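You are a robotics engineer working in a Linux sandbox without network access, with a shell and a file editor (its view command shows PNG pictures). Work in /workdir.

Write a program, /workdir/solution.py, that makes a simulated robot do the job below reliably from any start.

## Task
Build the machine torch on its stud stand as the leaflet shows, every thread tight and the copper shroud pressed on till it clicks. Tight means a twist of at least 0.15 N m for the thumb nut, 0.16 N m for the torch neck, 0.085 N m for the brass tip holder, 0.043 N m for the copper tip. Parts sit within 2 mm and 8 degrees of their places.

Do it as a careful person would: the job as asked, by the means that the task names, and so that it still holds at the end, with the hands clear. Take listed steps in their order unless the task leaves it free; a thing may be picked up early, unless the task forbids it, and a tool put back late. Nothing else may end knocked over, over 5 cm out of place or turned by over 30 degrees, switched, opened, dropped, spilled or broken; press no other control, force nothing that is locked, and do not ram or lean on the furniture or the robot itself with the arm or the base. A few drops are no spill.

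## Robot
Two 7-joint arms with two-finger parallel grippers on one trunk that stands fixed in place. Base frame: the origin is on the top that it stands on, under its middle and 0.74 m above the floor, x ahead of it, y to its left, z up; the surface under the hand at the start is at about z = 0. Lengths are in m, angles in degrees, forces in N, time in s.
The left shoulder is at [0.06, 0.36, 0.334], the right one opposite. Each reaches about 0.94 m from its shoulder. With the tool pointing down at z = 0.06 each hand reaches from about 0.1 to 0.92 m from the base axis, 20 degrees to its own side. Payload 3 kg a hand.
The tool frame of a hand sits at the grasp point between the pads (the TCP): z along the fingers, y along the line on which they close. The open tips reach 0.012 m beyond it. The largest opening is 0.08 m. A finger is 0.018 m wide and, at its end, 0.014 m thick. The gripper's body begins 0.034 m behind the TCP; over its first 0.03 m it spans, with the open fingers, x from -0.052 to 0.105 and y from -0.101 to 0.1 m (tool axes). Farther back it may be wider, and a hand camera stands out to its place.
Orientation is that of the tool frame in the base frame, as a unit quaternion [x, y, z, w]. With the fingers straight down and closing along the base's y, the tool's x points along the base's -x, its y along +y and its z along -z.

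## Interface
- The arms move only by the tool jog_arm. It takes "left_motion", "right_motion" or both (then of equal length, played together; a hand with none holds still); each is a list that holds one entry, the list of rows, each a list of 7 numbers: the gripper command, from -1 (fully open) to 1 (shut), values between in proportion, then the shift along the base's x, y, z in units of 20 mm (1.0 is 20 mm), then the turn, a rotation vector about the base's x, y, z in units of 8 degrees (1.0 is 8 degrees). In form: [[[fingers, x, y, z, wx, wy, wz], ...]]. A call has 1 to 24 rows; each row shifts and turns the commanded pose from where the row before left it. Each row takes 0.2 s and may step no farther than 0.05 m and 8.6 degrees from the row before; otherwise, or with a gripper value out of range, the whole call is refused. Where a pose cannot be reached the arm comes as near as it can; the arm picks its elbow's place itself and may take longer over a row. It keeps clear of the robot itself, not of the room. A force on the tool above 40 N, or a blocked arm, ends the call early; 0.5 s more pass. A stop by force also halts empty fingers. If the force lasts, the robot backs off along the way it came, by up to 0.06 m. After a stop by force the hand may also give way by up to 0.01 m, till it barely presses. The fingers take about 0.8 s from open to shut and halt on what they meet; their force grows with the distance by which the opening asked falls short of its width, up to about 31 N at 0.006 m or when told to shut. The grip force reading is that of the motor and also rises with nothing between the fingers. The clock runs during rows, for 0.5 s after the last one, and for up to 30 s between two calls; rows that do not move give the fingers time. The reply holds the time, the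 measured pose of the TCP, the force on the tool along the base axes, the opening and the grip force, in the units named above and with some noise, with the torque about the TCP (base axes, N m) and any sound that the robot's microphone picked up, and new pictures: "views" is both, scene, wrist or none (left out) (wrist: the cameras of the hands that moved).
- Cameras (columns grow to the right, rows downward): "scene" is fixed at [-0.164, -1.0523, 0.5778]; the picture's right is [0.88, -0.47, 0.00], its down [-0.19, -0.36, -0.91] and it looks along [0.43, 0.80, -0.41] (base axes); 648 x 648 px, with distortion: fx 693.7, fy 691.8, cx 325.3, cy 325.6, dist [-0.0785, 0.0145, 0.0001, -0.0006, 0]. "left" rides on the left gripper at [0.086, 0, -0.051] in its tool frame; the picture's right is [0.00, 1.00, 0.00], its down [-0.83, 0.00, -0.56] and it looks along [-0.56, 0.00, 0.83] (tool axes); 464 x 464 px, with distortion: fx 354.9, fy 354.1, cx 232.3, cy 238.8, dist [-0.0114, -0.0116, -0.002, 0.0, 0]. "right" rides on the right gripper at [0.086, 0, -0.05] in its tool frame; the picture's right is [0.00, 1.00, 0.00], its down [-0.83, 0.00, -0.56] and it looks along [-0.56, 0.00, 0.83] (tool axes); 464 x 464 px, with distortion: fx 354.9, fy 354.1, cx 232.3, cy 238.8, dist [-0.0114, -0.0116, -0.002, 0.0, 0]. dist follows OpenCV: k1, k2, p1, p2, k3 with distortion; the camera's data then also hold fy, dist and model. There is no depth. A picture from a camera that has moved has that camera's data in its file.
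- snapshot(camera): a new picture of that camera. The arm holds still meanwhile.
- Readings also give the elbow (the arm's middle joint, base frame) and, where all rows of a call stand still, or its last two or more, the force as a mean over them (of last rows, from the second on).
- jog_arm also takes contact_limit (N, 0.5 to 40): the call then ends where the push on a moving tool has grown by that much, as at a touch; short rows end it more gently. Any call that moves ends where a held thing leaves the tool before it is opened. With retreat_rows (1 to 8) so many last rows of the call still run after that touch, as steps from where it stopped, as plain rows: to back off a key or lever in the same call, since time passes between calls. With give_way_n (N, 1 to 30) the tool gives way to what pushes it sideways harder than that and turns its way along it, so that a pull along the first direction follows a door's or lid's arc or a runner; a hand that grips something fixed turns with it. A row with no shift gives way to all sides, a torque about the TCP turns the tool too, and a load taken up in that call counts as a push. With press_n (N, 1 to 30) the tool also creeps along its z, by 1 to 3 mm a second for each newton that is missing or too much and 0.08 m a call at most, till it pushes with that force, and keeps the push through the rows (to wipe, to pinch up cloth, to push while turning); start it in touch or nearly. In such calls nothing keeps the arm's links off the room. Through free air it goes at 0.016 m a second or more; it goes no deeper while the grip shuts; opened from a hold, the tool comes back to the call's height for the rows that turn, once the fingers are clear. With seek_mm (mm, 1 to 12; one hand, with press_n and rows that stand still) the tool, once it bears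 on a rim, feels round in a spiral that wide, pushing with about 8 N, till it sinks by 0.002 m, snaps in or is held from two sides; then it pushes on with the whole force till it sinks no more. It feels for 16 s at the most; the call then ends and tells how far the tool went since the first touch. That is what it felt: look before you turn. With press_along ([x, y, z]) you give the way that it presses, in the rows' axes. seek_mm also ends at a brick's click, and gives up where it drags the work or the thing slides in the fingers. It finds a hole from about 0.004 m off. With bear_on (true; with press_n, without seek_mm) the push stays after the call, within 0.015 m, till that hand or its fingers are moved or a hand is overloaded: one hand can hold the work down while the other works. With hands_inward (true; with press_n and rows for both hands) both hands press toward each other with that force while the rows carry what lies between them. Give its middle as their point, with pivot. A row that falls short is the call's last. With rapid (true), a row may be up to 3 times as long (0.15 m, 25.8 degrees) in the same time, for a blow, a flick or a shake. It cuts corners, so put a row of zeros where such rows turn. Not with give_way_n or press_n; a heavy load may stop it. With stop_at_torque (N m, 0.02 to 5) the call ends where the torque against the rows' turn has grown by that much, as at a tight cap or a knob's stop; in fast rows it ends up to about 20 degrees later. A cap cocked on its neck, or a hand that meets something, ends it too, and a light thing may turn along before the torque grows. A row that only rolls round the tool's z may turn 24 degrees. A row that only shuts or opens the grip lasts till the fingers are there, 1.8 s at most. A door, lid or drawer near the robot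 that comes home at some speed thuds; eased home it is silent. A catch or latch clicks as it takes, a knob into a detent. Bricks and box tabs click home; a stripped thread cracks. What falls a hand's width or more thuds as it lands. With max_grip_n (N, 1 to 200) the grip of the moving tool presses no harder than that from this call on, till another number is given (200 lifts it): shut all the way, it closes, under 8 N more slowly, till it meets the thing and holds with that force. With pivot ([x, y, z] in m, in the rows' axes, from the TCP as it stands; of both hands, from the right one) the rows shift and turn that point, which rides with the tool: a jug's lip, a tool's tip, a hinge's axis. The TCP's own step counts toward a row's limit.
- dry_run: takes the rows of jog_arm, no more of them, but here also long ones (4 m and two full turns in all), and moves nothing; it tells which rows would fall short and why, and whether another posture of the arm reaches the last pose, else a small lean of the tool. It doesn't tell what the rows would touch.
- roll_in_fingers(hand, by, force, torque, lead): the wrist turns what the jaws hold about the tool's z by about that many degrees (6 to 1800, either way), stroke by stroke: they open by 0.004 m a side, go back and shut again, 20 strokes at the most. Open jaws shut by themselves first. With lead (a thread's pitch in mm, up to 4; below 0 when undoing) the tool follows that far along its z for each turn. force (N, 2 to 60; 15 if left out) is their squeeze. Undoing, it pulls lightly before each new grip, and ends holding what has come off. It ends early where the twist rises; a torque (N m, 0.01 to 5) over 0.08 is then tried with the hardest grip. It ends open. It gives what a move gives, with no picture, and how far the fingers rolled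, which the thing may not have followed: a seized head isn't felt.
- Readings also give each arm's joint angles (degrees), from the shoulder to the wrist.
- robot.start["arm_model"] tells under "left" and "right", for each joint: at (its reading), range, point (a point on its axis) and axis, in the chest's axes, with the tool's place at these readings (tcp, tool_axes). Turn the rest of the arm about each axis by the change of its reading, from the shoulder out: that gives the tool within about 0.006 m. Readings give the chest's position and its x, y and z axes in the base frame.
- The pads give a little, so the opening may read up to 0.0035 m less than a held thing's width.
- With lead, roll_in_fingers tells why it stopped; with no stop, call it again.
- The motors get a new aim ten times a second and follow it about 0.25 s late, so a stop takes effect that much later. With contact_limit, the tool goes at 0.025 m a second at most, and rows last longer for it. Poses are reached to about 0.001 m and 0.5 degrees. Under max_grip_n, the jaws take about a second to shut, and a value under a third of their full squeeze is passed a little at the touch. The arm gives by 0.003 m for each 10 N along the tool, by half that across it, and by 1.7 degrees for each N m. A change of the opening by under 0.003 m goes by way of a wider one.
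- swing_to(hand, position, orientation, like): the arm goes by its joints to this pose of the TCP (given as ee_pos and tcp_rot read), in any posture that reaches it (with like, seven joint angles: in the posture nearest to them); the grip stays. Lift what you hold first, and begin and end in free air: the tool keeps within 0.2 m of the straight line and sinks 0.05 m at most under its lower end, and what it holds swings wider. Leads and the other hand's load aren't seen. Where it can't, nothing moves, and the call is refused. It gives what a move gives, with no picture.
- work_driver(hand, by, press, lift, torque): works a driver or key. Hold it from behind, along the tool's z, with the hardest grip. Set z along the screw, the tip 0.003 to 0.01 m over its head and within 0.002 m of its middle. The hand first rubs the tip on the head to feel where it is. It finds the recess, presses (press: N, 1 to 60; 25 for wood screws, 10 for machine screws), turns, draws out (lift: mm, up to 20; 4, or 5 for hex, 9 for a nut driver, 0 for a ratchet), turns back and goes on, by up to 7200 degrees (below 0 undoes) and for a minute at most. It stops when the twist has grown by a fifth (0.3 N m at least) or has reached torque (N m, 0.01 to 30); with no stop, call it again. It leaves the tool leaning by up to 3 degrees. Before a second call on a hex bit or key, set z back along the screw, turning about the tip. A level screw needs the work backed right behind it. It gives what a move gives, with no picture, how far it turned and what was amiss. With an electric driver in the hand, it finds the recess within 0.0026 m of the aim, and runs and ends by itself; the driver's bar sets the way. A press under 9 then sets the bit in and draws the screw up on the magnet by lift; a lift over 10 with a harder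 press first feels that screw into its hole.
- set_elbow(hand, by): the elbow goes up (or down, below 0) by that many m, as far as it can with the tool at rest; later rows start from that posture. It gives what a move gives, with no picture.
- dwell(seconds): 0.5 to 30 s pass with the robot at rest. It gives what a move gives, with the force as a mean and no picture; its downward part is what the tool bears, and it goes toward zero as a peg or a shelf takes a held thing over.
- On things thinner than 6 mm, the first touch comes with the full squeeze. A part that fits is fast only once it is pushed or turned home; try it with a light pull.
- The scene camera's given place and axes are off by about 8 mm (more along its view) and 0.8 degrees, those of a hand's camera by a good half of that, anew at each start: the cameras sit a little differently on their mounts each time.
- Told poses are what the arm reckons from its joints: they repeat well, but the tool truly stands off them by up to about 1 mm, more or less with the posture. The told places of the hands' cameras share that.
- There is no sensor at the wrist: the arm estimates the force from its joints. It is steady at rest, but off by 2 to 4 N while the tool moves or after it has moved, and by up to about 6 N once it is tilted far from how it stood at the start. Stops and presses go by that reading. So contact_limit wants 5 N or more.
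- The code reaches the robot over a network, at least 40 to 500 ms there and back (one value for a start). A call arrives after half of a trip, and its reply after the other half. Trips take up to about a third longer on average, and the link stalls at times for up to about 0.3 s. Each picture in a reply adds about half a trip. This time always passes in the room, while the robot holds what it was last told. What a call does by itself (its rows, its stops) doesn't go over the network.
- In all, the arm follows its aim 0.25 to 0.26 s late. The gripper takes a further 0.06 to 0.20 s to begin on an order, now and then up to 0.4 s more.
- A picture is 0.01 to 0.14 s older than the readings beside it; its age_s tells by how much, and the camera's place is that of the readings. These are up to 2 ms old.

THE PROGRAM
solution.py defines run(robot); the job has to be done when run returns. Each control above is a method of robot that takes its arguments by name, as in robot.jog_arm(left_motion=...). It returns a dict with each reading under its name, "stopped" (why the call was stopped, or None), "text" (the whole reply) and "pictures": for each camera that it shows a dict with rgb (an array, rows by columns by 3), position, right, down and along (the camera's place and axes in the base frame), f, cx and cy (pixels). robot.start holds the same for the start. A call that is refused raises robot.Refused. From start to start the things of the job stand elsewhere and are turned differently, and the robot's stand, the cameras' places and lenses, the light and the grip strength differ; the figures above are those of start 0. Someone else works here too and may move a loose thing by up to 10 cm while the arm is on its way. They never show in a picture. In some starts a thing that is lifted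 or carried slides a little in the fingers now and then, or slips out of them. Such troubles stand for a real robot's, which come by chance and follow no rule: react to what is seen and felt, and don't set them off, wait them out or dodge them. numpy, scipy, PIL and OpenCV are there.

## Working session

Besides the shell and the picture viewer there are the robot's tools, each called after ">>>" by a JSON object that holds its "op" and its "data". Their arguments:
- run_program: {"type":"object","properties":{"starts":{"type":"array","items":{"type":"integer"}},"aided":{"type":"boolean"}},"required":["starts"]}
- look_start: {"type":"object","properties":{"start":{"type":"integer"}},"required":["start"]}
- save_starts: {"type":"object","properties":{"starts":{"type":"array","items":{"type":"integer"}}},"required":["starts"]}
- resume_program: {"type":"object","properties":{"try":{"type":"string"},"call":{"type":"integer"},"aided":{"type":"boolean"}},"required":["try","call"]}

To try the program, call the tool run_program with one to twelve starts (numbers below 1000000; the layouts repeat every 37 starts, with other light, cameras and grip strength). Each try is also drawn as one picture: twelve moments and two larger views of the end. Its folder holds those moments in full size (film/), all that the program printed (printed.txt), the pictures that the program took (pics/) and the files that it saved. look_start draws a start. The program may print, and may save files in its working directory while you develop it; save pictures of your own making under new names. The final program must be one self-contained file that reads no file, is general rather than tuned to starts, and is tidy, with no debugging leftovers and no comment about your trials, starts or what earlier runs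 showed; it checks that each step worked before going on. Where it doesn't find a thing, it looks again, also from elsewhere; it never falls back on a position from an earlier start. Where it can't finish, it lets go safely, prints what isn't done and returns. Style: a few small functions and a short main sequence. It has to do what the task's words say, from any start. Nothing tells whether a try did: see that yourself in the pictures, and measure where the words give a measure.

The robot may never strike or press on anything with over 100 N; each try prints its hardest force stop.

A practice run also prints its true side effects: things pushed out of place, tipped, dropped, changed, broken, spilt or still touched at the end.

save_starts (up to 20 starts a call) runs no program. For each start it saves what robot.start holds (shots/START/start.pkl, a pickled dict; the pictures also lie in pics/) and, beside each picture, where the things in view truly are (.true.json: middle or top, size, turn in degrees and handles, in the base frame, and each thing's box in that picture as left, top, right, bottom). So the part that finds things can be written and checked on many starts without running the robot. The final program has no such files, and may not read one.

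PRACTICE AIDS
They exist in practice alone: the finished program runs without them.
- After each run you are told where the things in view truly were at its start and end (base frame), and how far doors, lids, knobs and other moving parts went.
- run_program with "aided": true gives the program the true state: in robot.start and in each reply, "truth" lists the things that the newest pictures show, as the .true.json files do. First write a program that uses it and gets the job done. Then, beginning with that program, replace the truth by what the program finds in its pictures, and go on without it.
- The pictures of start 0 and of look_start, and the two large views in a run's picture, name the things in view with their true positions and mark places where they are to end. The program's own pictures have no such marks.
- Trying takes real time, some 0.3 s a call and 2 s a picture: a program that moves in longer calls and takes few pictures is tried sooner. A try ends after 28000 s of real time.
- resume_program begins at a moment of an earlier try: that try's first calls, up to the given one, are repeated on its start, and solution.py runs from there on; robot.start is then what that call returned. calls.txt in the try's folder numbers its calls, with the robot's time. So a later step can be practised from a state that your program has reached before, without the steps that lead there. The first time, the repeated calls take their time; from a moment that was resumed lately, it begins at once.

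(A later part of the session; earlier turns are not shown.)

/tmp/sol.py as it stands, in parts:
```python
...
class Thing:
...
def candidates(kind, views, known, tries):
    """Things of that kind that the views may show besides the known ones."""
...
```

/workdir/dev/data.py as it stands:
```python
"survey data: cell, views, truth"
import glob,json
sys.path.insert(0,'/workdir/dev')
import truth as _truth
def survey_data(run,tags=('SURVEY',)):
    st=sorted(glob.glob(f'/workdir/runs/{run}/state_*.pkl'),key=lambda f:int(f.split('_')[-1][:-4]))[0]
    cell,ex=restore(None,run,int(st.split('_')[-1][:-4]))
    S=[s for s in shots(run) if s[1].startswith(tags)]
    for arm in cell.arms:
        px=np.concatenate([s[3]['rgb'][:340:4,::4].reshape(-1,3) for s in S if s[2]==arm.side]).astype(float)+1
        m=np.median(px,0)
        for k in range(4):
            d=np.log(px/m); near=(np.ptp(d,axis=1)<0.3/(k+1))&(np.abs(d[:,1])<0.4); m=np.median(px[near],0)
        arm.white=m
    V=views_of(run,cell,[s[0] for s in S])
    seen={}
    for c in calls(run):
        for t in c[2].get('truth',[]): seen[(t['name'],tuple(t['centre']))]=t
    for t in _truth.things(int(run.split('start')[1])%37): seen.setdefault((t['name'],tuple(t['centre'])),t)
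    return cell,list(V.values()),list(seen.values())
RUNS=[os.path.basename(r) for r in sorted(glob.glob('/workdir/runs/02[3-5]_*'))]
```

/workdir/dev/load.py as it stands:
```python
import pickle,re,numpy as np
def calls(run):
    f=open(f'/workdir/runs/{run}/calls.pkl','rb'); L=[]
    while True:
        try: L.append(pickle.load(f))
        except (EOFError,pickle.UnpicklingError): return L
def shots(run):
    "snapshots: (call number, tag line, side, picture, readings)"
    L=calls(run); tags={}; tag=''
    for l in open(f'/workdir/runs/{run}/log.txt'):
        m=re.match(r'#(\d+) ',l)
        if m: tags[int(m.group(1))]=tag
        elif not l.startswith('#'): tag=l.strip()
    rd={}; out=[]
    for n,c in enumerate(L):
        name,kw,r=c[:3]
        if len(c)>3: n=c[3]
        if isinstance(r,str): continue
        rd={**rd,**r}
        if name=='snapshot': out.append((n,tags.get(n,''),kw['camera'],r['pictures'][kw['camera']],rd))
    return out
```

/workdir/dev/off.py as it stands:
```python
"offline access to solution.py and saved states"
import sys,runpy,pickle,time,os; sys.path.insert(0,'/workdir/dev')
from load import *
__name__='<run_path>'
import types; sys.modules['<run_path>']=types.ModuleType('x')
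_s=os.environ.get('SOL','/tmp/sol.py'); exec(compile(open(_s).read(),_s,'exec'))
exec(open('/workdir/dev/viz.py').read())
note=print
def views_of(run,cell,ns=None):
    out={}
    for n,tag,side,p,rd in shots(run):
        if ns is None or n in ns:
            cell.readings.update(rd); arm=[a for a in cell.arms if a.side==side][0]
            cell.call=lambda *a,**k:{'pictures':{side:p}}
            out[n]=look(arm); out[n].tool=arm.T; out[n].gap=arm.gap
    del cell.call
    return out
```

```bash
cd /workdir; diff -rq known known_old | wc -l; diff -rq known known_new | wc -l; cat > dev/nutc.py <<'EOF'
exec(open('/workdir/dev/off.py').read()); exec(open('/workdir/dev/data.py').read())
for run in RUNS[int(sys.argv[1])::2]:
    st=run.split('start')[1]
    cell,V,TR=survey_data(run); K,_=pickle.load(open(f'/workdir/known/{st}.pkl','rb'))
    out=[]
    for kind in ('thumb nut','gas diffuser'):
        known=[Thing(*k) for k in K if k[0]!=kind]
        for c in candidates(kind,V,known,12 if 'nut' in kind else 5):
            out.append((kind,c.T,c.score))
    pickle.dump(out,open(f'/tmp/nutc_{st}.pkl','wb'))
EOF
export OMP_NUM_THREADS=1 OPENCV_NUM_THREADS=1; cp /tmp/sol.py /tmp/sol0.py; (SOL=/tmp/sol0.py nohup python3 dev/nutc.py 0 >/tmp/n0 2>&1; SOL=/tmp/sol0.py nohup python3 dev/nutc.py 1 > /tmp/n1 2>&1) > /dev/null 2>&1 &
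f(){ grep -v "^#[0-9]" runs/028_start$1/log.txt | grep -v "refresh.*False" | cut -c1-150 | sed 's/ \+/ /g' | grep -v "stroke \|THING\|REFUSED" ; }; echo 43; f 43 | grep -B5 "MISHAP" | grep -v "aim" | head -90; echo 44;  f 44 | awk '/CHECKPOINT mount gas/{p=1} p' | grep -v "aim\|home_in" | head -70
```

```text
0
36
43
 lower 10.9 of 11.8 [0.2 0.4]
 check_grip 0.39 0.43 [0. 0.5 2.9] [0.4 0.2 0.2] 2.8 <0 0 -3 t0/1>
 sought -3.4 [ 1.4 -1.8]
 in place 0.53 [ 0.7 -1.1 -0.3] 4.9 rival 0.71 [-2.5 -4.3 9.4] 26 <-1 2 1 t0/0>
 in place 0.68 [ 1.7 -1.9 -1.1] 1.3 rival 0.42 [-2.6 -4. 11.9] 36 <-1 2 1 t0/0>
MISHAP the die spring is not in its place
--
 check_grip 0.5 0.52 [ 0.1 -1. 2.4] [0.2 0.4 0.5] 2.7 <-4 2 2 t90/1>
HANDOVER [ 22. 15. 1. 131. 73. 84. -127.] [ 38. -18. -1. 148. 41. 41. 26.] 0.0 [ 5. 0. 29.5]
 check_grip 0.53 0.54 [-0.7 0.3 -0.1] [-0.7 0.3 -0.1] -0.6 <2 4 -3 t30/68>
 home_in 0.42 0.46 [-1.2 0. 0.8] [-0.4 1.5 3.5] <0 5 -2 t30/68>
 home_in 0.38 0.36 [-0.2 -0. 0.1] [-0.2 0.3 0.8] <1 5 -3 t30/68>
MISHAP the fingers did not shut on the die spring
--
 refresh thumb nut True 0.51 [ 424.4 -135.2 7.6] [-0.2 0.6 0.5] 0 <0 1 -0 t0/0>
PICK thumb nut right 0.9 0.0 [ 0. 0. 14.8] 0
 home_in 0.55 0.57 [ 0.1 -0.2 0.2] [-0. -0. 0.1] <1 1 -0 t0/0>
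 home_in 0.54 0.51 [ 0.1 -0.2 0.3] [-0. -0. 0.1] <1 1 -0 t0/0>
 check_grip 0.21 0.24 [-0. 0.1 0.2] [-0. 0. 0.2] -1.1 <1 0 0 t0/1>
MISHAP the thumb nut has shifted in the fingers
--
 refresh thumb nut True 0.43 [ 311. -439.7 7.3] [ 0.1 -0.1 -0. ] 0 <1 0 -1 t0/0>
PICK thumb nut right 4.2 0.0 [ 0. 0. 14.8] 0
 home_in 0.51 0.49 [-0.1 0.1 0.4] [-0. -0. -0.] <1 0 -0 t0/0>
 home_in 0.48 0.48 [-0.2 -0.1 -0.1] [ 0. -0. 0.] <1 0 -1 t0/0>
 check_grip 0.41 0.39 [-0. 0.1 -0.8] [-0. 0.1 -0.7] 0.1 <0 -0 -1 t0/0>
MISHAP the hand finds no way to set the thumb nut down
--
 lower 0.2 of 15.8 [-0.1 -0.3]
 in place 0.79 [ 0.5 0.1 -0.1] 2.5 rival 0.72 [ 0.5 0.4 -0.4] 0 <1 -0 -1 t0/0>
CHECKPOINT mount brass tip holder cpu=126 1013
 refresh brass tip holder True 0.8 [ 240.6 -312.7 23.2] [ 0. 0. -0.] 0 <1 0 -1 t0/0>
PICK brass tip holder left 3.4 0.0 [-4. 0. 22.] 0
MISHAP the hand finds no way to the brass tip holder
--
CHECKPOINT mount copper shroud cpu=143 1322
 refresh copper shroud True 0.65 [ 374.5 -128.6 12.8] [ 0.1 -0.1 -0.5] 90 <0 0 -0 t90/90>
PICK copper shroud left 3.4 90.0 [ 4. 0. 32.] 1
 home_in 0.64 0.68 [-0.2 -0.1 -1.2] [-0. 0. -0.2] <0 0 -1 t90/90>
 home_in 0.61 0.67 [-0.3 0. -1.1] [ 0. 0. -0.2] <0 0 -1 t90/90>
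MISHAP the fingers do not get round the copper shroud
 refresh copper shroud True 0.69 [ 374.4 -128.8 12. ] [ 0.2 -0.3 0.3] 90 <0 0 -1 t90/90>
PICK copper shroud left 3.8 90.0 [ 4. 0. 32.] 1
 home_in 0.65 0.7 [ 0. 0.2 -0.5] [-0. 0. -0.2] <0 0 -1 t90/90>
 home_in 0.63 0.69 [-0. 0.1 -0. ] [ 0. 0. -0.2] <0 0 -1 t90/90>
MISHAP the fingers do not get round the copper shroud
44
CHECKPOINT mount gas diffuser cpu=171 1497
 refresh gas diffuser True 0.67 [205.4 -15.2 11. ] [-0.3 0.4 -0.3] 0 <0 -0 1 t0/0>
PICK gas diffuser right 0.2 0.0 [ 0. 0. 17.] 0
 check_grip 0.51 0.47 [-0. -0.9 -0.1] [-0.1 -0.7 -0.2] -0.9 <1 -0 1 t0/0>
MISHAP the hand finds no way to set the gas diffuser down
 lower 0.8 of 0 [0.3 0. ]
 refresh gas diffuser True 0.64 [144.1 -48.3 11. ] [-0.2 -0.4 0.5] 0 <0 -0 1 t0/0>
PICK gas diffuser left 3.4 180.0 [0. 0. 3.] 0
 check_grip 0.63 0.68 [-0. -0.6 -0.6] [-0. -0.6 -0.7] -0.8 <1 0 0 t180/0>
PUT gas diffuser left [ 57. -12. -1. 152. -0. 40. -169.]
 check_grip 0.62 0.66 [-0. -0. -1.] [-0. 0. -1.] -0.8 <1 0 -0 t180/0>
 check_grip 0.61 0.63 [-0. -0.5 -0.7] [-0. -0.5 -0.8] -0.7 <1 0 -0 t180/0>
 lower -0.4 of 23.9 [ 0.4 -0.1]
 in place 0.39 [ 0.3 0.3 -0.7] 1.6 rival 0.23 [ -5.8 -10.3 20.5] 90 <1 -0 -1 t0/0>
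CHECKPOINT mount copper tip cpu=184 1576
 refresh copper tip True 0.56 [447.1 -2.7 14. ] [-0.2 0.3 -1.6] 1 <0 0 -1 t1/0>
PICK copper tip left 0.1 0.0 [ 0. 0. 19.7] 1
 check_grip 0.71 0.73 [ 0. -0.6 0.4] [ 0.1 -0.6 0.1] -2.2 <0 0 -0 t0/0>
PUT copper tip left [ 55. -13. 1. 152. 1. 40. -110.]
 check_grip 0.71 0.77 [-0. 0.4 0.1] [-0. 0.4 -0.1] -1.5 <1 1 0 t0/0>
 check_grip 0.69 0.76 [-0. 0.4 -0.2] [-0. 0.4 -0.3] -1.7 <1 -0 1 t0/0>
 lower 0.3 of 3.3 [0.4 0.1]
 in place 0.94 [-0. -0. -0.6] 0.5 rival 0.65 [2.6 0.6 3.2] 0 <0 -0 -0 t0/0>
 come_down [ 73. -4. -14. 147. -2. 37. -165.] height 2.17 base 0.61 [0.2 1. 2. ]
 twist stopped in row 2 (right hand): the torque grew by the amount asked; the commanded pose is now the measured one [0.01, 0.04, -0.17]
CHECKPOINT mount copper shroud cpu=188 1676
 refresh copper shroud True 0.71 [220. 60.4 14.6] [0.4 0.1 0.7] 90 <1 -1 1 t90/90>
PICK copper shroud right 5.2 80.0 [ 3.9 0. 32.7] 11
 check_grip 0.62 0.64 [-0. -0.4 1.3] [ 0.1 -0.4 1.3] 0.5 <-0 -0 0 t90/90>
MISHAP the hand finds no way to set the copper shroud down
 lower 1.3 of 0 [ 0.3 -0.4]
 refresh copper shroud True 0.69 [147.5 119.8 14.5] [-0.9 0.2 -0.4] 90 <0 -0 0 t90/90>
PICK copper shroud right 4.1 90.0 [ 4. 0. 32.] 0
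 check_grip 0.65 0.73 [-0. -0.1 0.3] [-0. -0.1 0.5] 0.8 <0 -0 1 t90/90>
PUT copper shroud right [ 28. 23. -2. 123. 61. 109. 29.]
 check_grip 0.33 0.38 [1.1 0. 0. ] [3.9 0.2 0.4] 4.1 <4 -2 2 t0/0>
 check_grip 0.3 0.31 [ 0.6 -0.2 0. ] [ 0.9 -0.2 0.1] 0.6 <4 -3 0 t0/0>
 lower 29.7 of 55.2 [0.7 0.2]
 check_grip 0.24 0.35 [1.3 0.2 0. ] [3.7 0.6 0.5] 3.8 TURNED <4 -2 4 t4/0>
 sought 4.9 [2.2 0.6]
 lower 4.9
 check_grip 0.28 0.35 [ 0.3 -0.1 0. ] [-0. -0.1 0.2] 0.1 TURNED <4 -2 4 t5/0>
 sought 4.9 [1.9 0.5]
 lower 4.8
 check_grip 0.24 0.29 [1.1 0. 0. ] [0.4 0. 0.2] -0.9 <4 -2 6 t0/4>
 check_grip 0.36 0.34 [0.7 0.1 0. ] [0.3 0. 0.1] -0.7 <4 -1 5 t0/4>
 lower 33.1 of 55.2 [0.5 0.1]
 check_grip 0.31 0.31 [ 0.2 -0.1 0. ] [ 0.1 -0.1 -0. ] 0.4 <5 -3 4 t2/0>
 sought 4.7 [ 3.9 -0.7]
 lower 4.7
 check_grip 0.32 0.33 [ 0.2 -0. 0. ] [ 0.2 -0. -0. ] 0.3 <5 -3 4 t2/0>
 sought 4.7 [ 3.8 -0.8]
 lower 4.8
 check_grip 0.31 0.32 [ 0.3 0.1 -0. ] [0.5 0.1 0. ] 0.5 <4 -2 4 t0/2>
 check_grip 0.31 0.34 [ 0.1 -0.3 -0. ] [ 0.5 -0.2 0. ] 0.8 <4 -3 4 t0/2>
 lower 30.9 of 55.2 [-0.1 0.1]
 check_grip 0.3 0.33 [ 2.3 -0.7 0. ] [ 0.9 -0.1 0.4] -4.8 <5 -3 4 t2/0>
 sought 4.8 [ 3.6 -1.5]
 lower 4.8
 check_grip 0.35 0.39 [-0.1 -0.2 -0. ] [-1.3 0.5 0.4] -5.0 <4 -4 4 t2/0>
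 sought 4.7 [ 3.4 -1.7]
 lower 4.7
MISHAP the copper shroud does not go on
 lower 9.6 of 0 [ 0.3 -0. ]
 refresh copper shroud True 0.77 [148.5 132.6 13.6] [-3.8 -3.2 -9.6] 90 <1 -0 1 t90/90>
PICK copper shroud right 4.2 80.0 [ 3.9 0. 27.7] 10
 check_grip 0.64 0.66 [-0. 0. 0.5] [-0.1 -0. 0.5] 0.5 <-0 -0 0 t90/90>
PUT copper shroud right [ 44. 46. 3. 75. 22. 136. 22.]
 check_grip 0.69 0.78 [-0.5 -0.5 0.1] [-0.5 -0.5 0.3] 0.5 <1 0 1 t0/0>
 check_grip 0.68 0.75 [-0.5 0.1 0.1] [-0.6 0.1 0.3] 0.2 <0 0 0 t0/0>
```

```bash
cd /workdir; ls; wc -l src/*; cat mk.sh; cat dev/main.py; ps aux | grep python | head
```

```text
dev
known
known_new
known_old
mk.sh
pics
runs
shots
solution.py
src
src_old1
src_old2
start0
    93 src/a_geom.py
   250 src/b_shapes.py
   385 src/c_vision.py
   398 src/d_arm.py
   210 src/e_eyes.py
   236 src/f_plan.py
   227 src/g_work.py
   277 src/h_build.py
  2076 total
#!/bin/bash
# no argument: /tmp/sol.py for offline use; with dev/main.py: solution.py for tries
cd /workdir; cat src/*.py dev/harness.py > /tmp/sol.py; python3 -m py_compile /tmp/sol.py
[ -n "$1" ] && cat /tmp/sol.py "$@" > solution.py; true

RESUME=None
_run=run; _persist=persist; _Cell=Cell
def persist(cell,job,*a):
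    if RESUME and not a and len(cell.built)>1: return
    if a and STEPS.index(a[0])<len(cell.built)-1: return
    checkpoint(cell,job.__name__+' '+(a[0].kind if a else '')+f' cpu={_tm.process_time():.0f}')
    if not a:
        for t in cell.things: note('  THING',t.kind,round(t.score,2),(t.middle*1000).round(1),round(angle(t.axis,UP)),off_truth(type('C',(),{'readings':robot_start}),t))
    return _persist(cell,job,*a)
def run(robot):
    global get_bearings
    globals()['robot_start']=robot.start; robot=Logged(robot,RESUME[1] if RESUME else 0)
    if RESUME:
        old=restore(robot,*RESUME)[0]
        def get_bearings(cell):
            cell.__dict__.update(old.__dict__)
            for a in cell.arms: a.cell=cell
        Cell.__init__=lambda s,r:None
    try: _run(robot)
    except Exception: note('CRASH',_tb.format_exc()); raise
    note('END',f'cpu={_tm.process_time():.0f}')
agent     8883  0.0  0.0   4320  2644 ?        S    02:46   0:00 grep python
```

```bash
cd /workdir; cat src/a_geom.py src/b_shapes.py
```

```text
"""Builds the machine torch on its stud stand, by the leaflet's twelve steps."""
import math
from dataclasses import dataclass, replace
from functools import cached_property, lru_cache

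import cv2
import numpy as np
from scipy.optimize import least_squares
from scipy.spatial.transform import Rotation

X, Y, UP = np.eye(3)
MM = 0.001


class Failed(Exception):
    """The job cannot go on."""


class Mishap(Exception):
    """Something went wrong that another try may put right."""


# ------------------------------------------------------------------ geometry

def unit(v):
    v = np.asarray(v, float)
    return v / np.maximum(np.linalg.norm(v, axis=-1, keepdims=True), 1e-12)


def turn(axis, degrees):
    """Rotation matrices, for one angle or many."""
    return Rotation.from_rotvec(unit(axis) * np.asarray(degrees, float)[..., None], degrees=True).as_matrix()


def turn_of(R):
    """The rotation vector of R, in degrees."""
    return Rotation.from_matrix(R).as_rotvec(degrees=True)


def angle(a, b):
    return math.degrees(math.acos(np.clip(unit(a) @ unit(b), -1, 1)))


def shortest_turn(a, b):
    axis = np.cross(a, b)
    if np.linalg.norm(axis) < 1e-9:
        axis = np.cross(a, [0.3, 0.5, 0.8])
    return turn(axis, angle(a, b))


def heading(degrees):
    return np.array([math.cos(math.radians(degrees)), math.sin(math.radians(degrees)), 0.0])


def pose(p=(0, 0, 0), R=np.eye(3)):
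    """Poses as 4 by 4 matrices, one or many."""
    T = np.zeros(np.broadcast_shapes(np.shape(p)[:-1], np.shape(R)[:-2]) + (4, 4))
    T[..., :3, :3], T[..., :3, 3], T[..., 3, 3] = R, p, 1
    return T


def frame(p, z, x):
    """The pose at p with the given z axis and its x axis as near to x as can be."""
    z = unit(z)
    y = unit(np.cross(z, x))
    return pose(p, np.column_stack([np.cross(y, z), y, z]))


def inv(T):
    return np.linalg.inv(T)


def apply(T, points):
    return np.asarray(points) @ np.swapaxes(T[..., :3, :3], -1, -2) + (T[:3, 3] if T.ndim == 2 else T[:, None, :3, 3])


def shifted(T, by):
    return pose(T[..., :3, 3] + by, T[..., :3, :3])


def nudged(T, step):
    """T shifted by step[:3] and turned about its own origin by step[3:] (radians)."""
    return pose(T[:3, 3] + step[:3], cv2.Rodrigues(np.asarray(step[3:], float))[0] @ T[:3, :3])


def apart(A, B):
    """Distance and angle between two poses."""
    return np.linalg.norm(A[:3, 3] - B[:3, 3]), np.linalg.norm(turn_of(A[:3, :3] @ B[:3, :3].T))


def grid(*axes):
    """All combinations of the values, one to a row."""
    return np.stack(np.meshgrid(*axes, indexing="ij"), -1).reshape(-1, len(axes))

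# ------------------------------------------------------------------ shapes

COLOURS = {   # least and greatest hue (degrees), saturation and lightness, with the table top as white
    "blue": ((-135, 0.15, 0.4), (-105, 9, 9)), "red": ((10, 0.28, 0.4), (38, 9, 9)),
    "copper": ((36, 0.12, 0.4), (60, 0.6, 9)), "brass": ((62, 0.1, 0.4), (92, 0.48, 9)),
    "yellow": ((62, 0.3, 0.4), (88, 9, 9)), "steel": ((-140, 0.017, 0.62), (-80, 0.2, 9)),
    "white": ((-180, 0, 0.72), (180, 0.12, 9)), "black": ((-180, 0, 0), (180, 0.13, 0.68))}
BIT = {colour: 1 << i for i, colour in enumerate(COLOURS)}
GREYS = BIT["steel"] | BIT["white"] | BIT["black"]
KIN = {"blue": BIT["blue"], "red": BIT["red"] | BIT["copper"] | GREYS, "copper": BIT["copper"] | BIT["red"] | GREYS,
       "brass": BIT["brass"] | BIT["yellow"] | GREYS, "yellow": BIT["brass"] | BIT["yellow"] | GREYS}
OUTLOOKS = np.array([[math.cos(2.39996 * i) * math.sqrt(1 - z * z), math.sin(2.39996 * i) * math.sqrt(1 - z * z), z]
                     for i, z in enumerate(np.linspace(-1, 1, 150))])   # directions spread over the sphere


@dataclass(frozen=True)
class Solid:
    """A prism or cone along z. Its outline is a rounded rectangle (a circle where a = b = 0) or a hexagon."""
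    colour: str
    z0: float
    z1: float
    r0: float
    r1: float
    a: float = 0.0
    b: float = 0.0
    x: float = 0.0
    y: float = 0.0
    hexagon: bool = False

    def distance(self, P):
        u, v = np.abs(P[..., 0] - self.x), np.abs(P[..., 1] - self.y)
        if self.hexagon:
            across = np.maximum(v, 0.5 * v + 0.866 * u)
        else:
            across = np.hypot(np.maximum(u - self.a, 0), np.maximum(v - self.b, 0))
        t = np.clip((P[..., 2] - self.z0) / (self.z1 - self.z0), 0, 1)
        side = across - self.r0 - t * (self.r1 - self.r0)
        end = np.maximum(self.z0 - P[..., 2], P[..., 2] - self.z1)
        return np.hypot(np.maximum(side, 0), np.maximum(end, 0)) + np.minimum(np.maximum(side, end), 0)

    def outermost(self, normals, z):
        """The points of the side, at heights z, that lie farthest along the level normals."""
        r = self.r0 + (z - self.z0) / (self.z1 - self.z0) * (self.r1 - self.r0)
        if self.hexagon:
            corner = np.round(np.arctan2(normals[:, 1], normals[:, 0]) / (np.pi / 3)) * np.pi / 3
            normals = np.column_stack([np.cos(corner), np.sin(corner)]) / 0.866
        xy = normals * np.reshape(r, (-1, 1)) + np.sign(normals) * [self.a, self.b] + [self.x, self.y]
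        return np.column_stack([xy, np.broadcast_to(z, len(xy))])

    def outline(self, z, step):
        """Evenly spaced points round the side at height z, and the tangents there."""
        turns = (np.arange(181) + 0.5) * np.pi / 90
        corners = self.outermost(np.column_stack([np.cos(turns), np.sin(turns)]), z)
        along = np.r_[0, np.cumsum(np.linalg.norm(np.diff(corners, axis=0), axis=1) + 1e-12)]
        count = max(10, round(along[-1] / step))
        s = (np.arange(count) + 0.5) / count * along[-1]
        here, ahead = (np.column_stack([np.interp(s + d, along, c) for c in corners.T]) for d in (0, 1e-5))
        return here, unit(ahead - here)

    @cached_property
    def corners(self):
        return np.vstack([self.outline(z, (self.a + self.b + self.r0) / 5)[0] for z in (self.z0, self.z1)])

    def flanks(self, eye, step):
        """Points and tangents of the two lines along which the side turns away from the eye."""
        z = self.z0 + (self.z1 - self.z0) * np.linspace(0, 1, 2 * max(1, round((self.z1 - self.z0) / step)) + 1)[1::2]
        turns = (np.arange(180) + 0.5) * np.pi / 90
        normals = np.column_stack([np.cos(turns), np.sin(turns)])
        slope = (self.r0 - self.r1) / (self.z1 - self.z0)
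        to_eye = eye - self.outermost(normals, self.z0)
        facing = (to_eye[:, :2] * normals).sum(1) + slope * to_eye[:, 2] > 0
        rims = normals[facing != np.roll(facing, 1)]
        ends = [self.outermost(rims, height) for height in (self.z0, self.z1)]
        return self.outermost(np.repeat(rims, len(z), 0), np.tile(z, len(rims))), np.repeat(unit(ends[1] - ends[0]), len(z), 0)


def rod(colour, z0, z1, d0, d1=None, x=0, y=0, hexagon=False):
    return Solid(colour, *(v * MM for v in (z0, z1, d0 / 2, (d1 or d0) / 2, 0, 0, x, y)), hexagon)


def slab(colour, z0, z1, length, width, r, x=0, y=0):
    return Solid(colour, *(v * MM for v in (z0, z1, r, r, length / 2 - r, width / 2 - r, x, y)))


def hole(z, d, x=0, y=0):
    """The mouth of a hole in a level face."""
    return rod("black", z, z + 1, d, x=x, y=y)


class Shape:
    """Solids and hole mouths, with sample points on their edges and faces."""

    def __init__(self, solids, holes=()):
        self.solids, self.holes = solids, holes
        self.height = max(s.z1 for s in solids) + min(s.z0 for s in solids)
        self.radius = max(math.hypot(abs(s.x) + s.a, abs(s.y) + s.b) + max(s.r0, s.r1) for s in solids)
        self.width = 2 * max(min(s.a, s.b) + s.r0 for s in solids)
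        self.round = all(s.a == s.x == s.y == 0 and not s.hexagon for s in solids)
        self.middle, self.size = self.height / 2 * UP, math.hypot(self.radius, self.height / 2)
        self.corners = np.vstack([s.corners for s in solids])
        self.step = max(2 * MM, self.radius / 20, self.height / 28)
        levels = [(s, z, r) for s in solids for z, r in ((s.z0, s.r0), (s.z1, s.r1))]
        keys = [(s.x, s.y, s.a, s.colour, z, r) for s, z, r in levels]
        lines = [s.outline(z, self.step) for (s, z, _), key in zip(levels, keys) if keys.count(key) == 1]
        lines += [h.outline(h.z0, min(self.step, 1.6 * MM)) for h in holes]
        self.edges, self.tangents = (np.vstack(part) for part in zip(*lines))
        faces = [(self.face_points(s), s.colour) for s in solids]
        self.skin = np.vstack([points for points, _ in faces])
        self.colours = np.array([BIT[colour] for points, colour in faces for _ in points], np.uint8)
        self.normals = unit(np.column_stack([self.distance(self.skin + e) - self.distance(self.skin - e) for e in 1e-4 * np.eye(3)]))
        self.hues = int(np.bitwise_or.reduce(self.colours)) & ~GREYS

    def face_points(self, s):
        step = 1.6 * self.step
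        heights = np.linspace(s.z0, s.z1, 2 * max(1, round((s.z1 - s.z0) / step)) + 1)[1::2]
        points = [s.outline(z, step)[0] for z in heights]
        for z, r in ((s.z0, s.r0), (s.z1, s.r1)):
            for inset in np.arange(1.3 * MM, min(r + s.b, r + s.a), step):
                inner = max(r - inset, 0.5 * MM)
                less = inset - (r - inner)
                points.append(replace(s, r0=inner, r1=inner, a=max(s.a - less, 0), b=max(s.b - less, 0)).outline(z, step)[0])
        points = np.vstack(points)
        covers = [other for other in self.solids if other is not s] + [replace(h, z0=h.z0 - MM) for h in self.holes]
        return points[np.all([c.distance(points) > 0.5 * MM for c in covers] + [np.ones(len(points))], axis=0)]

    def distance(self, P):
        return np.min([s.distance(P) for s in self.solids], axis=0)

    def hides(self, points, eye):
        """Which of its own points the shape hides from the eye."""
        depths = np.array([0.8, 2, 4, 6.5, 10, 14, 19, 25, 32, 40, 52])[:, None, None] * MM
        return (self.distance(points + depths * unit(eye - points)) < -0.12 * MM).any(0)

    def seen_from(self, eye):
        """The edge points with their tangents, and the face points with their colours, that the eye sees."""
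        lines = [(self.edges, self.tangents)] + [s.flanks(eye, self.step) for s in self.solids]
        edges, tangents = (np.vstack(part) for part in zip(*lines))
        facing = np.flatnonzero((unit(eye - self.skin) * self.normals).sum(1) > 0.45)
        shown = ~self.hides(np.vstack([edges, self.skin[facing]]), eye)
        a, b = shown[:len(edges)], facing[shown[len(edges):]]
        return edges[a], tangents[a], self.skin[b], self.colours[b]

    def halo(self, eye):
        """Points just outside the outline that the eye sees."""
        outward = turn(eye - self.middle, np.arange(16) * 22.5) @ unit(np.cross(eye - self.middle, [0.3, 0.5, 0.8]))
        return self.edges[(outward @ self.edges.T).argmax(1)] + 3 * MM * outward

    @lru_cache(maxsize=None)
    def outlook(self, index):
        """A few points seen from that direction, about the middle (edges, their ends, faces, halo), and colours."""
        eye = self.middle + 0.4 * OUTLOOKS[index]
        edges, tangents, skin, colours = self.seen_from(eye)
        a, b = (np.linspace(0, len(points) - 1, count).astype(int) for points, count in ((edges, 48), (skin, 32)))
        points = np.vstack([edges[a], edges[a] + MM * tangents[a], skin[b], self.halo(eye)]) - self.middle
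        return points.astype(np.float32), colours[b]


@dataclass(eq=False)
class Thing:
    kind: str
    T: np.ndarray
    score: float = 0.0

    @property
    def shape(self):
        return SHAPES[self.kind]

    @property
    def axis(self):
        return self.T[:3, 2]

    @property
    def middle(self):
        return self.at(self.shape.height / 2)

    def at(self, z, x=0.0, y=0.0):
        return apply(self.T, [x, y, z])

    @property
    def box(self):
        """Its least and greatest x, y and z."""
        corners = apply(self.T, self.shape.corners)
        return corners.min(0), corners.max(0)

    def distance(self, P, within=0.05):
        """How far the points are from it, up to the given bound."""
        result, (low, high) = np.full(P.shape[:-1], within), self.box
        near = np.all([np.abs(P[..., i] - (low[i] + high[i]) / 2) < (high[i] - low[i]) / 2 + within for i in range(3)], axis=0)
        if near.any():
            result[near] = np.minimum(within, self.shape.distance(apply(inv(self.T), P[near])))
        return result


STUDS = (-48.15, 48.15)
POCKETS = [(x, y) for x in (-19, 19) for y in (-11.55, 11.55)]


def plate(colour, z0, z1):
    return slab(colour, z0, z1, 122.3, 50.2, 20.4)


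def stud_holes(z):
    return [hole(z, 6.4, x) for x in STUDS]


def tube(colour, height, outside, bore):
    return Shape([rod(colour, 0, height, outside)], [hole(0, bore), hole(height, bore)])


def board(length, width, pegs, ribs=()):
    return Shape([slab("blue", 0, 11.8, length, width, 7)] + [rod("white", 11.8, 22, d, x=x, y=y) for x, y, d in pegs]
                 + [slab("white", 11.8, top, 8, 41, 0.5, x, y) for x, y, top in ribs])


SHAPES = {   # lengths in mm
    "plate board": board(261, 234, [(x, y, 6) for x in (-100.7, -50.7) for y in (-42.9, 27)],
                         [(x, y, top) for x in (24, 84) for y, top in ((77.5, 25), (-2.7, 19), (-82.8, 19))]),
    "neck board": board(201, 219, [(-69, 74.5, 14), (-9, 74.5, 17), (61, 44.7, 20.5), (-69, -0.5, 7), (-9, -0.5, 7),
                                   (-69, -75.5, 5), (-9, -75.5, 5.5), (61, -55.2, 11.5)]),
    "stand": Shape([slab("blue", 0, 8, 169.2, 79.2, 9), plate("steel", 8, 21.7)]
                   + [rod("steel", 21.7, 84.7, 5.9, x=x) for x in STUDS]
                   + [rod("steel", 8, 11, 11, x=x, y=y) for x in (-74.3, 74.3) for y in (-29.2, 29.2)]),
    "insulating plate": Shape([plate("copper", 0, 7.8)], stud_holes(0) + stud_holes(7.8)),
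    "neck plate": Shape([plate("black", 12, 21.6), rod("black", 21.6, 25.5, 25), rod("brass", 25.5, 37.5, 11.6)]
                        + [rod("black", 0, 12, 14, x=x) for x in STUDS], stud_holes(0) + stud_holes(21.6)),
    "spring housing": Shape([plate("steel", 0, 16)],
                            stud_holes(0) + stud_holes(16) + [hole(16, 12.6, x, y) for x, y in POCKETS]),
    "copper shroud": Shape([rod("copper", 0, 37.9, 27.1), rod("copper", 37.9, 58.1, 27.1, 19.7)],
                           [hole(0, 23), hole(58.1, 14.9)]),
    "torch neck": Shape([rod("brass", 0, 16.5, 28.6), rod("black", 16.5, 61.4, 17.4), rod("steel", 61.4, 67.6, 27.1),
                         rod("brass", 67.6, 83.9, 7.7)], [hole(0, 12.5)]),
    "insulator ring": tube("red", 8.1, 19.7, 8.4),
    "die spring": Shape([rod("yellow", 1.5, 22.5, 11)]),   # only the wire's two ends stand out beyond this
    "copper tip": Shape([rod("copper", 0, 6.7, 5.6), rod("copper", 6.7, 22.1, 9.9), rod("copper", 22.1, 28.9, 9.9, 5.6)]),
    "brass tip holder": Shape([rod("brass", 0, 24, 12.9, hexagon=True)], [hole(0, 8.2), hole(24, 6)]),
    "thumb nut": Shape([rod("white", 0, 4.8, 13.7), rod("white", 4.8, 14.1, 21.9)], [hole(0, 6.3), hole(14.1, 6.3)]),
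    "gas diffuser": tube("white", 19.5, 20.7, 15.2),
    "robot's foot": Shape([slab("white", 0, 22, 196, 196, 8, x=-56), rod("white", 0, 100, 140)]),
    "leaflet": Shape([slab("white", 0, 150, 300, 540, 2)]),
    "clutter": Shape([slab("white", 0, 110, 700, 1600, 2)]),
    "leaflet's strip": Shape([slab("white", 0, 290, 300, 1200, 2)]),
}
FIXTURES = ("plate board", "neck board", "stand")
PLATES = ("insulating plate", "neck plate", "spring housing")
LONG_PARTS = ("copper shroud", "torch neck")
SMALL_PARTS = ("insulator ring", "die spring", "copper tip", "brass tip holder", "thumb nut", "gas diffuser")
PARTS = PLATES + LONG_PARTS + SMALL_PARTS
TWO_ENDED = ("insulator ring", "die spring", "gas diffuser")   # these go in either way up
COUNTS = {"die spring": 4, "thumb nut": 2}
```

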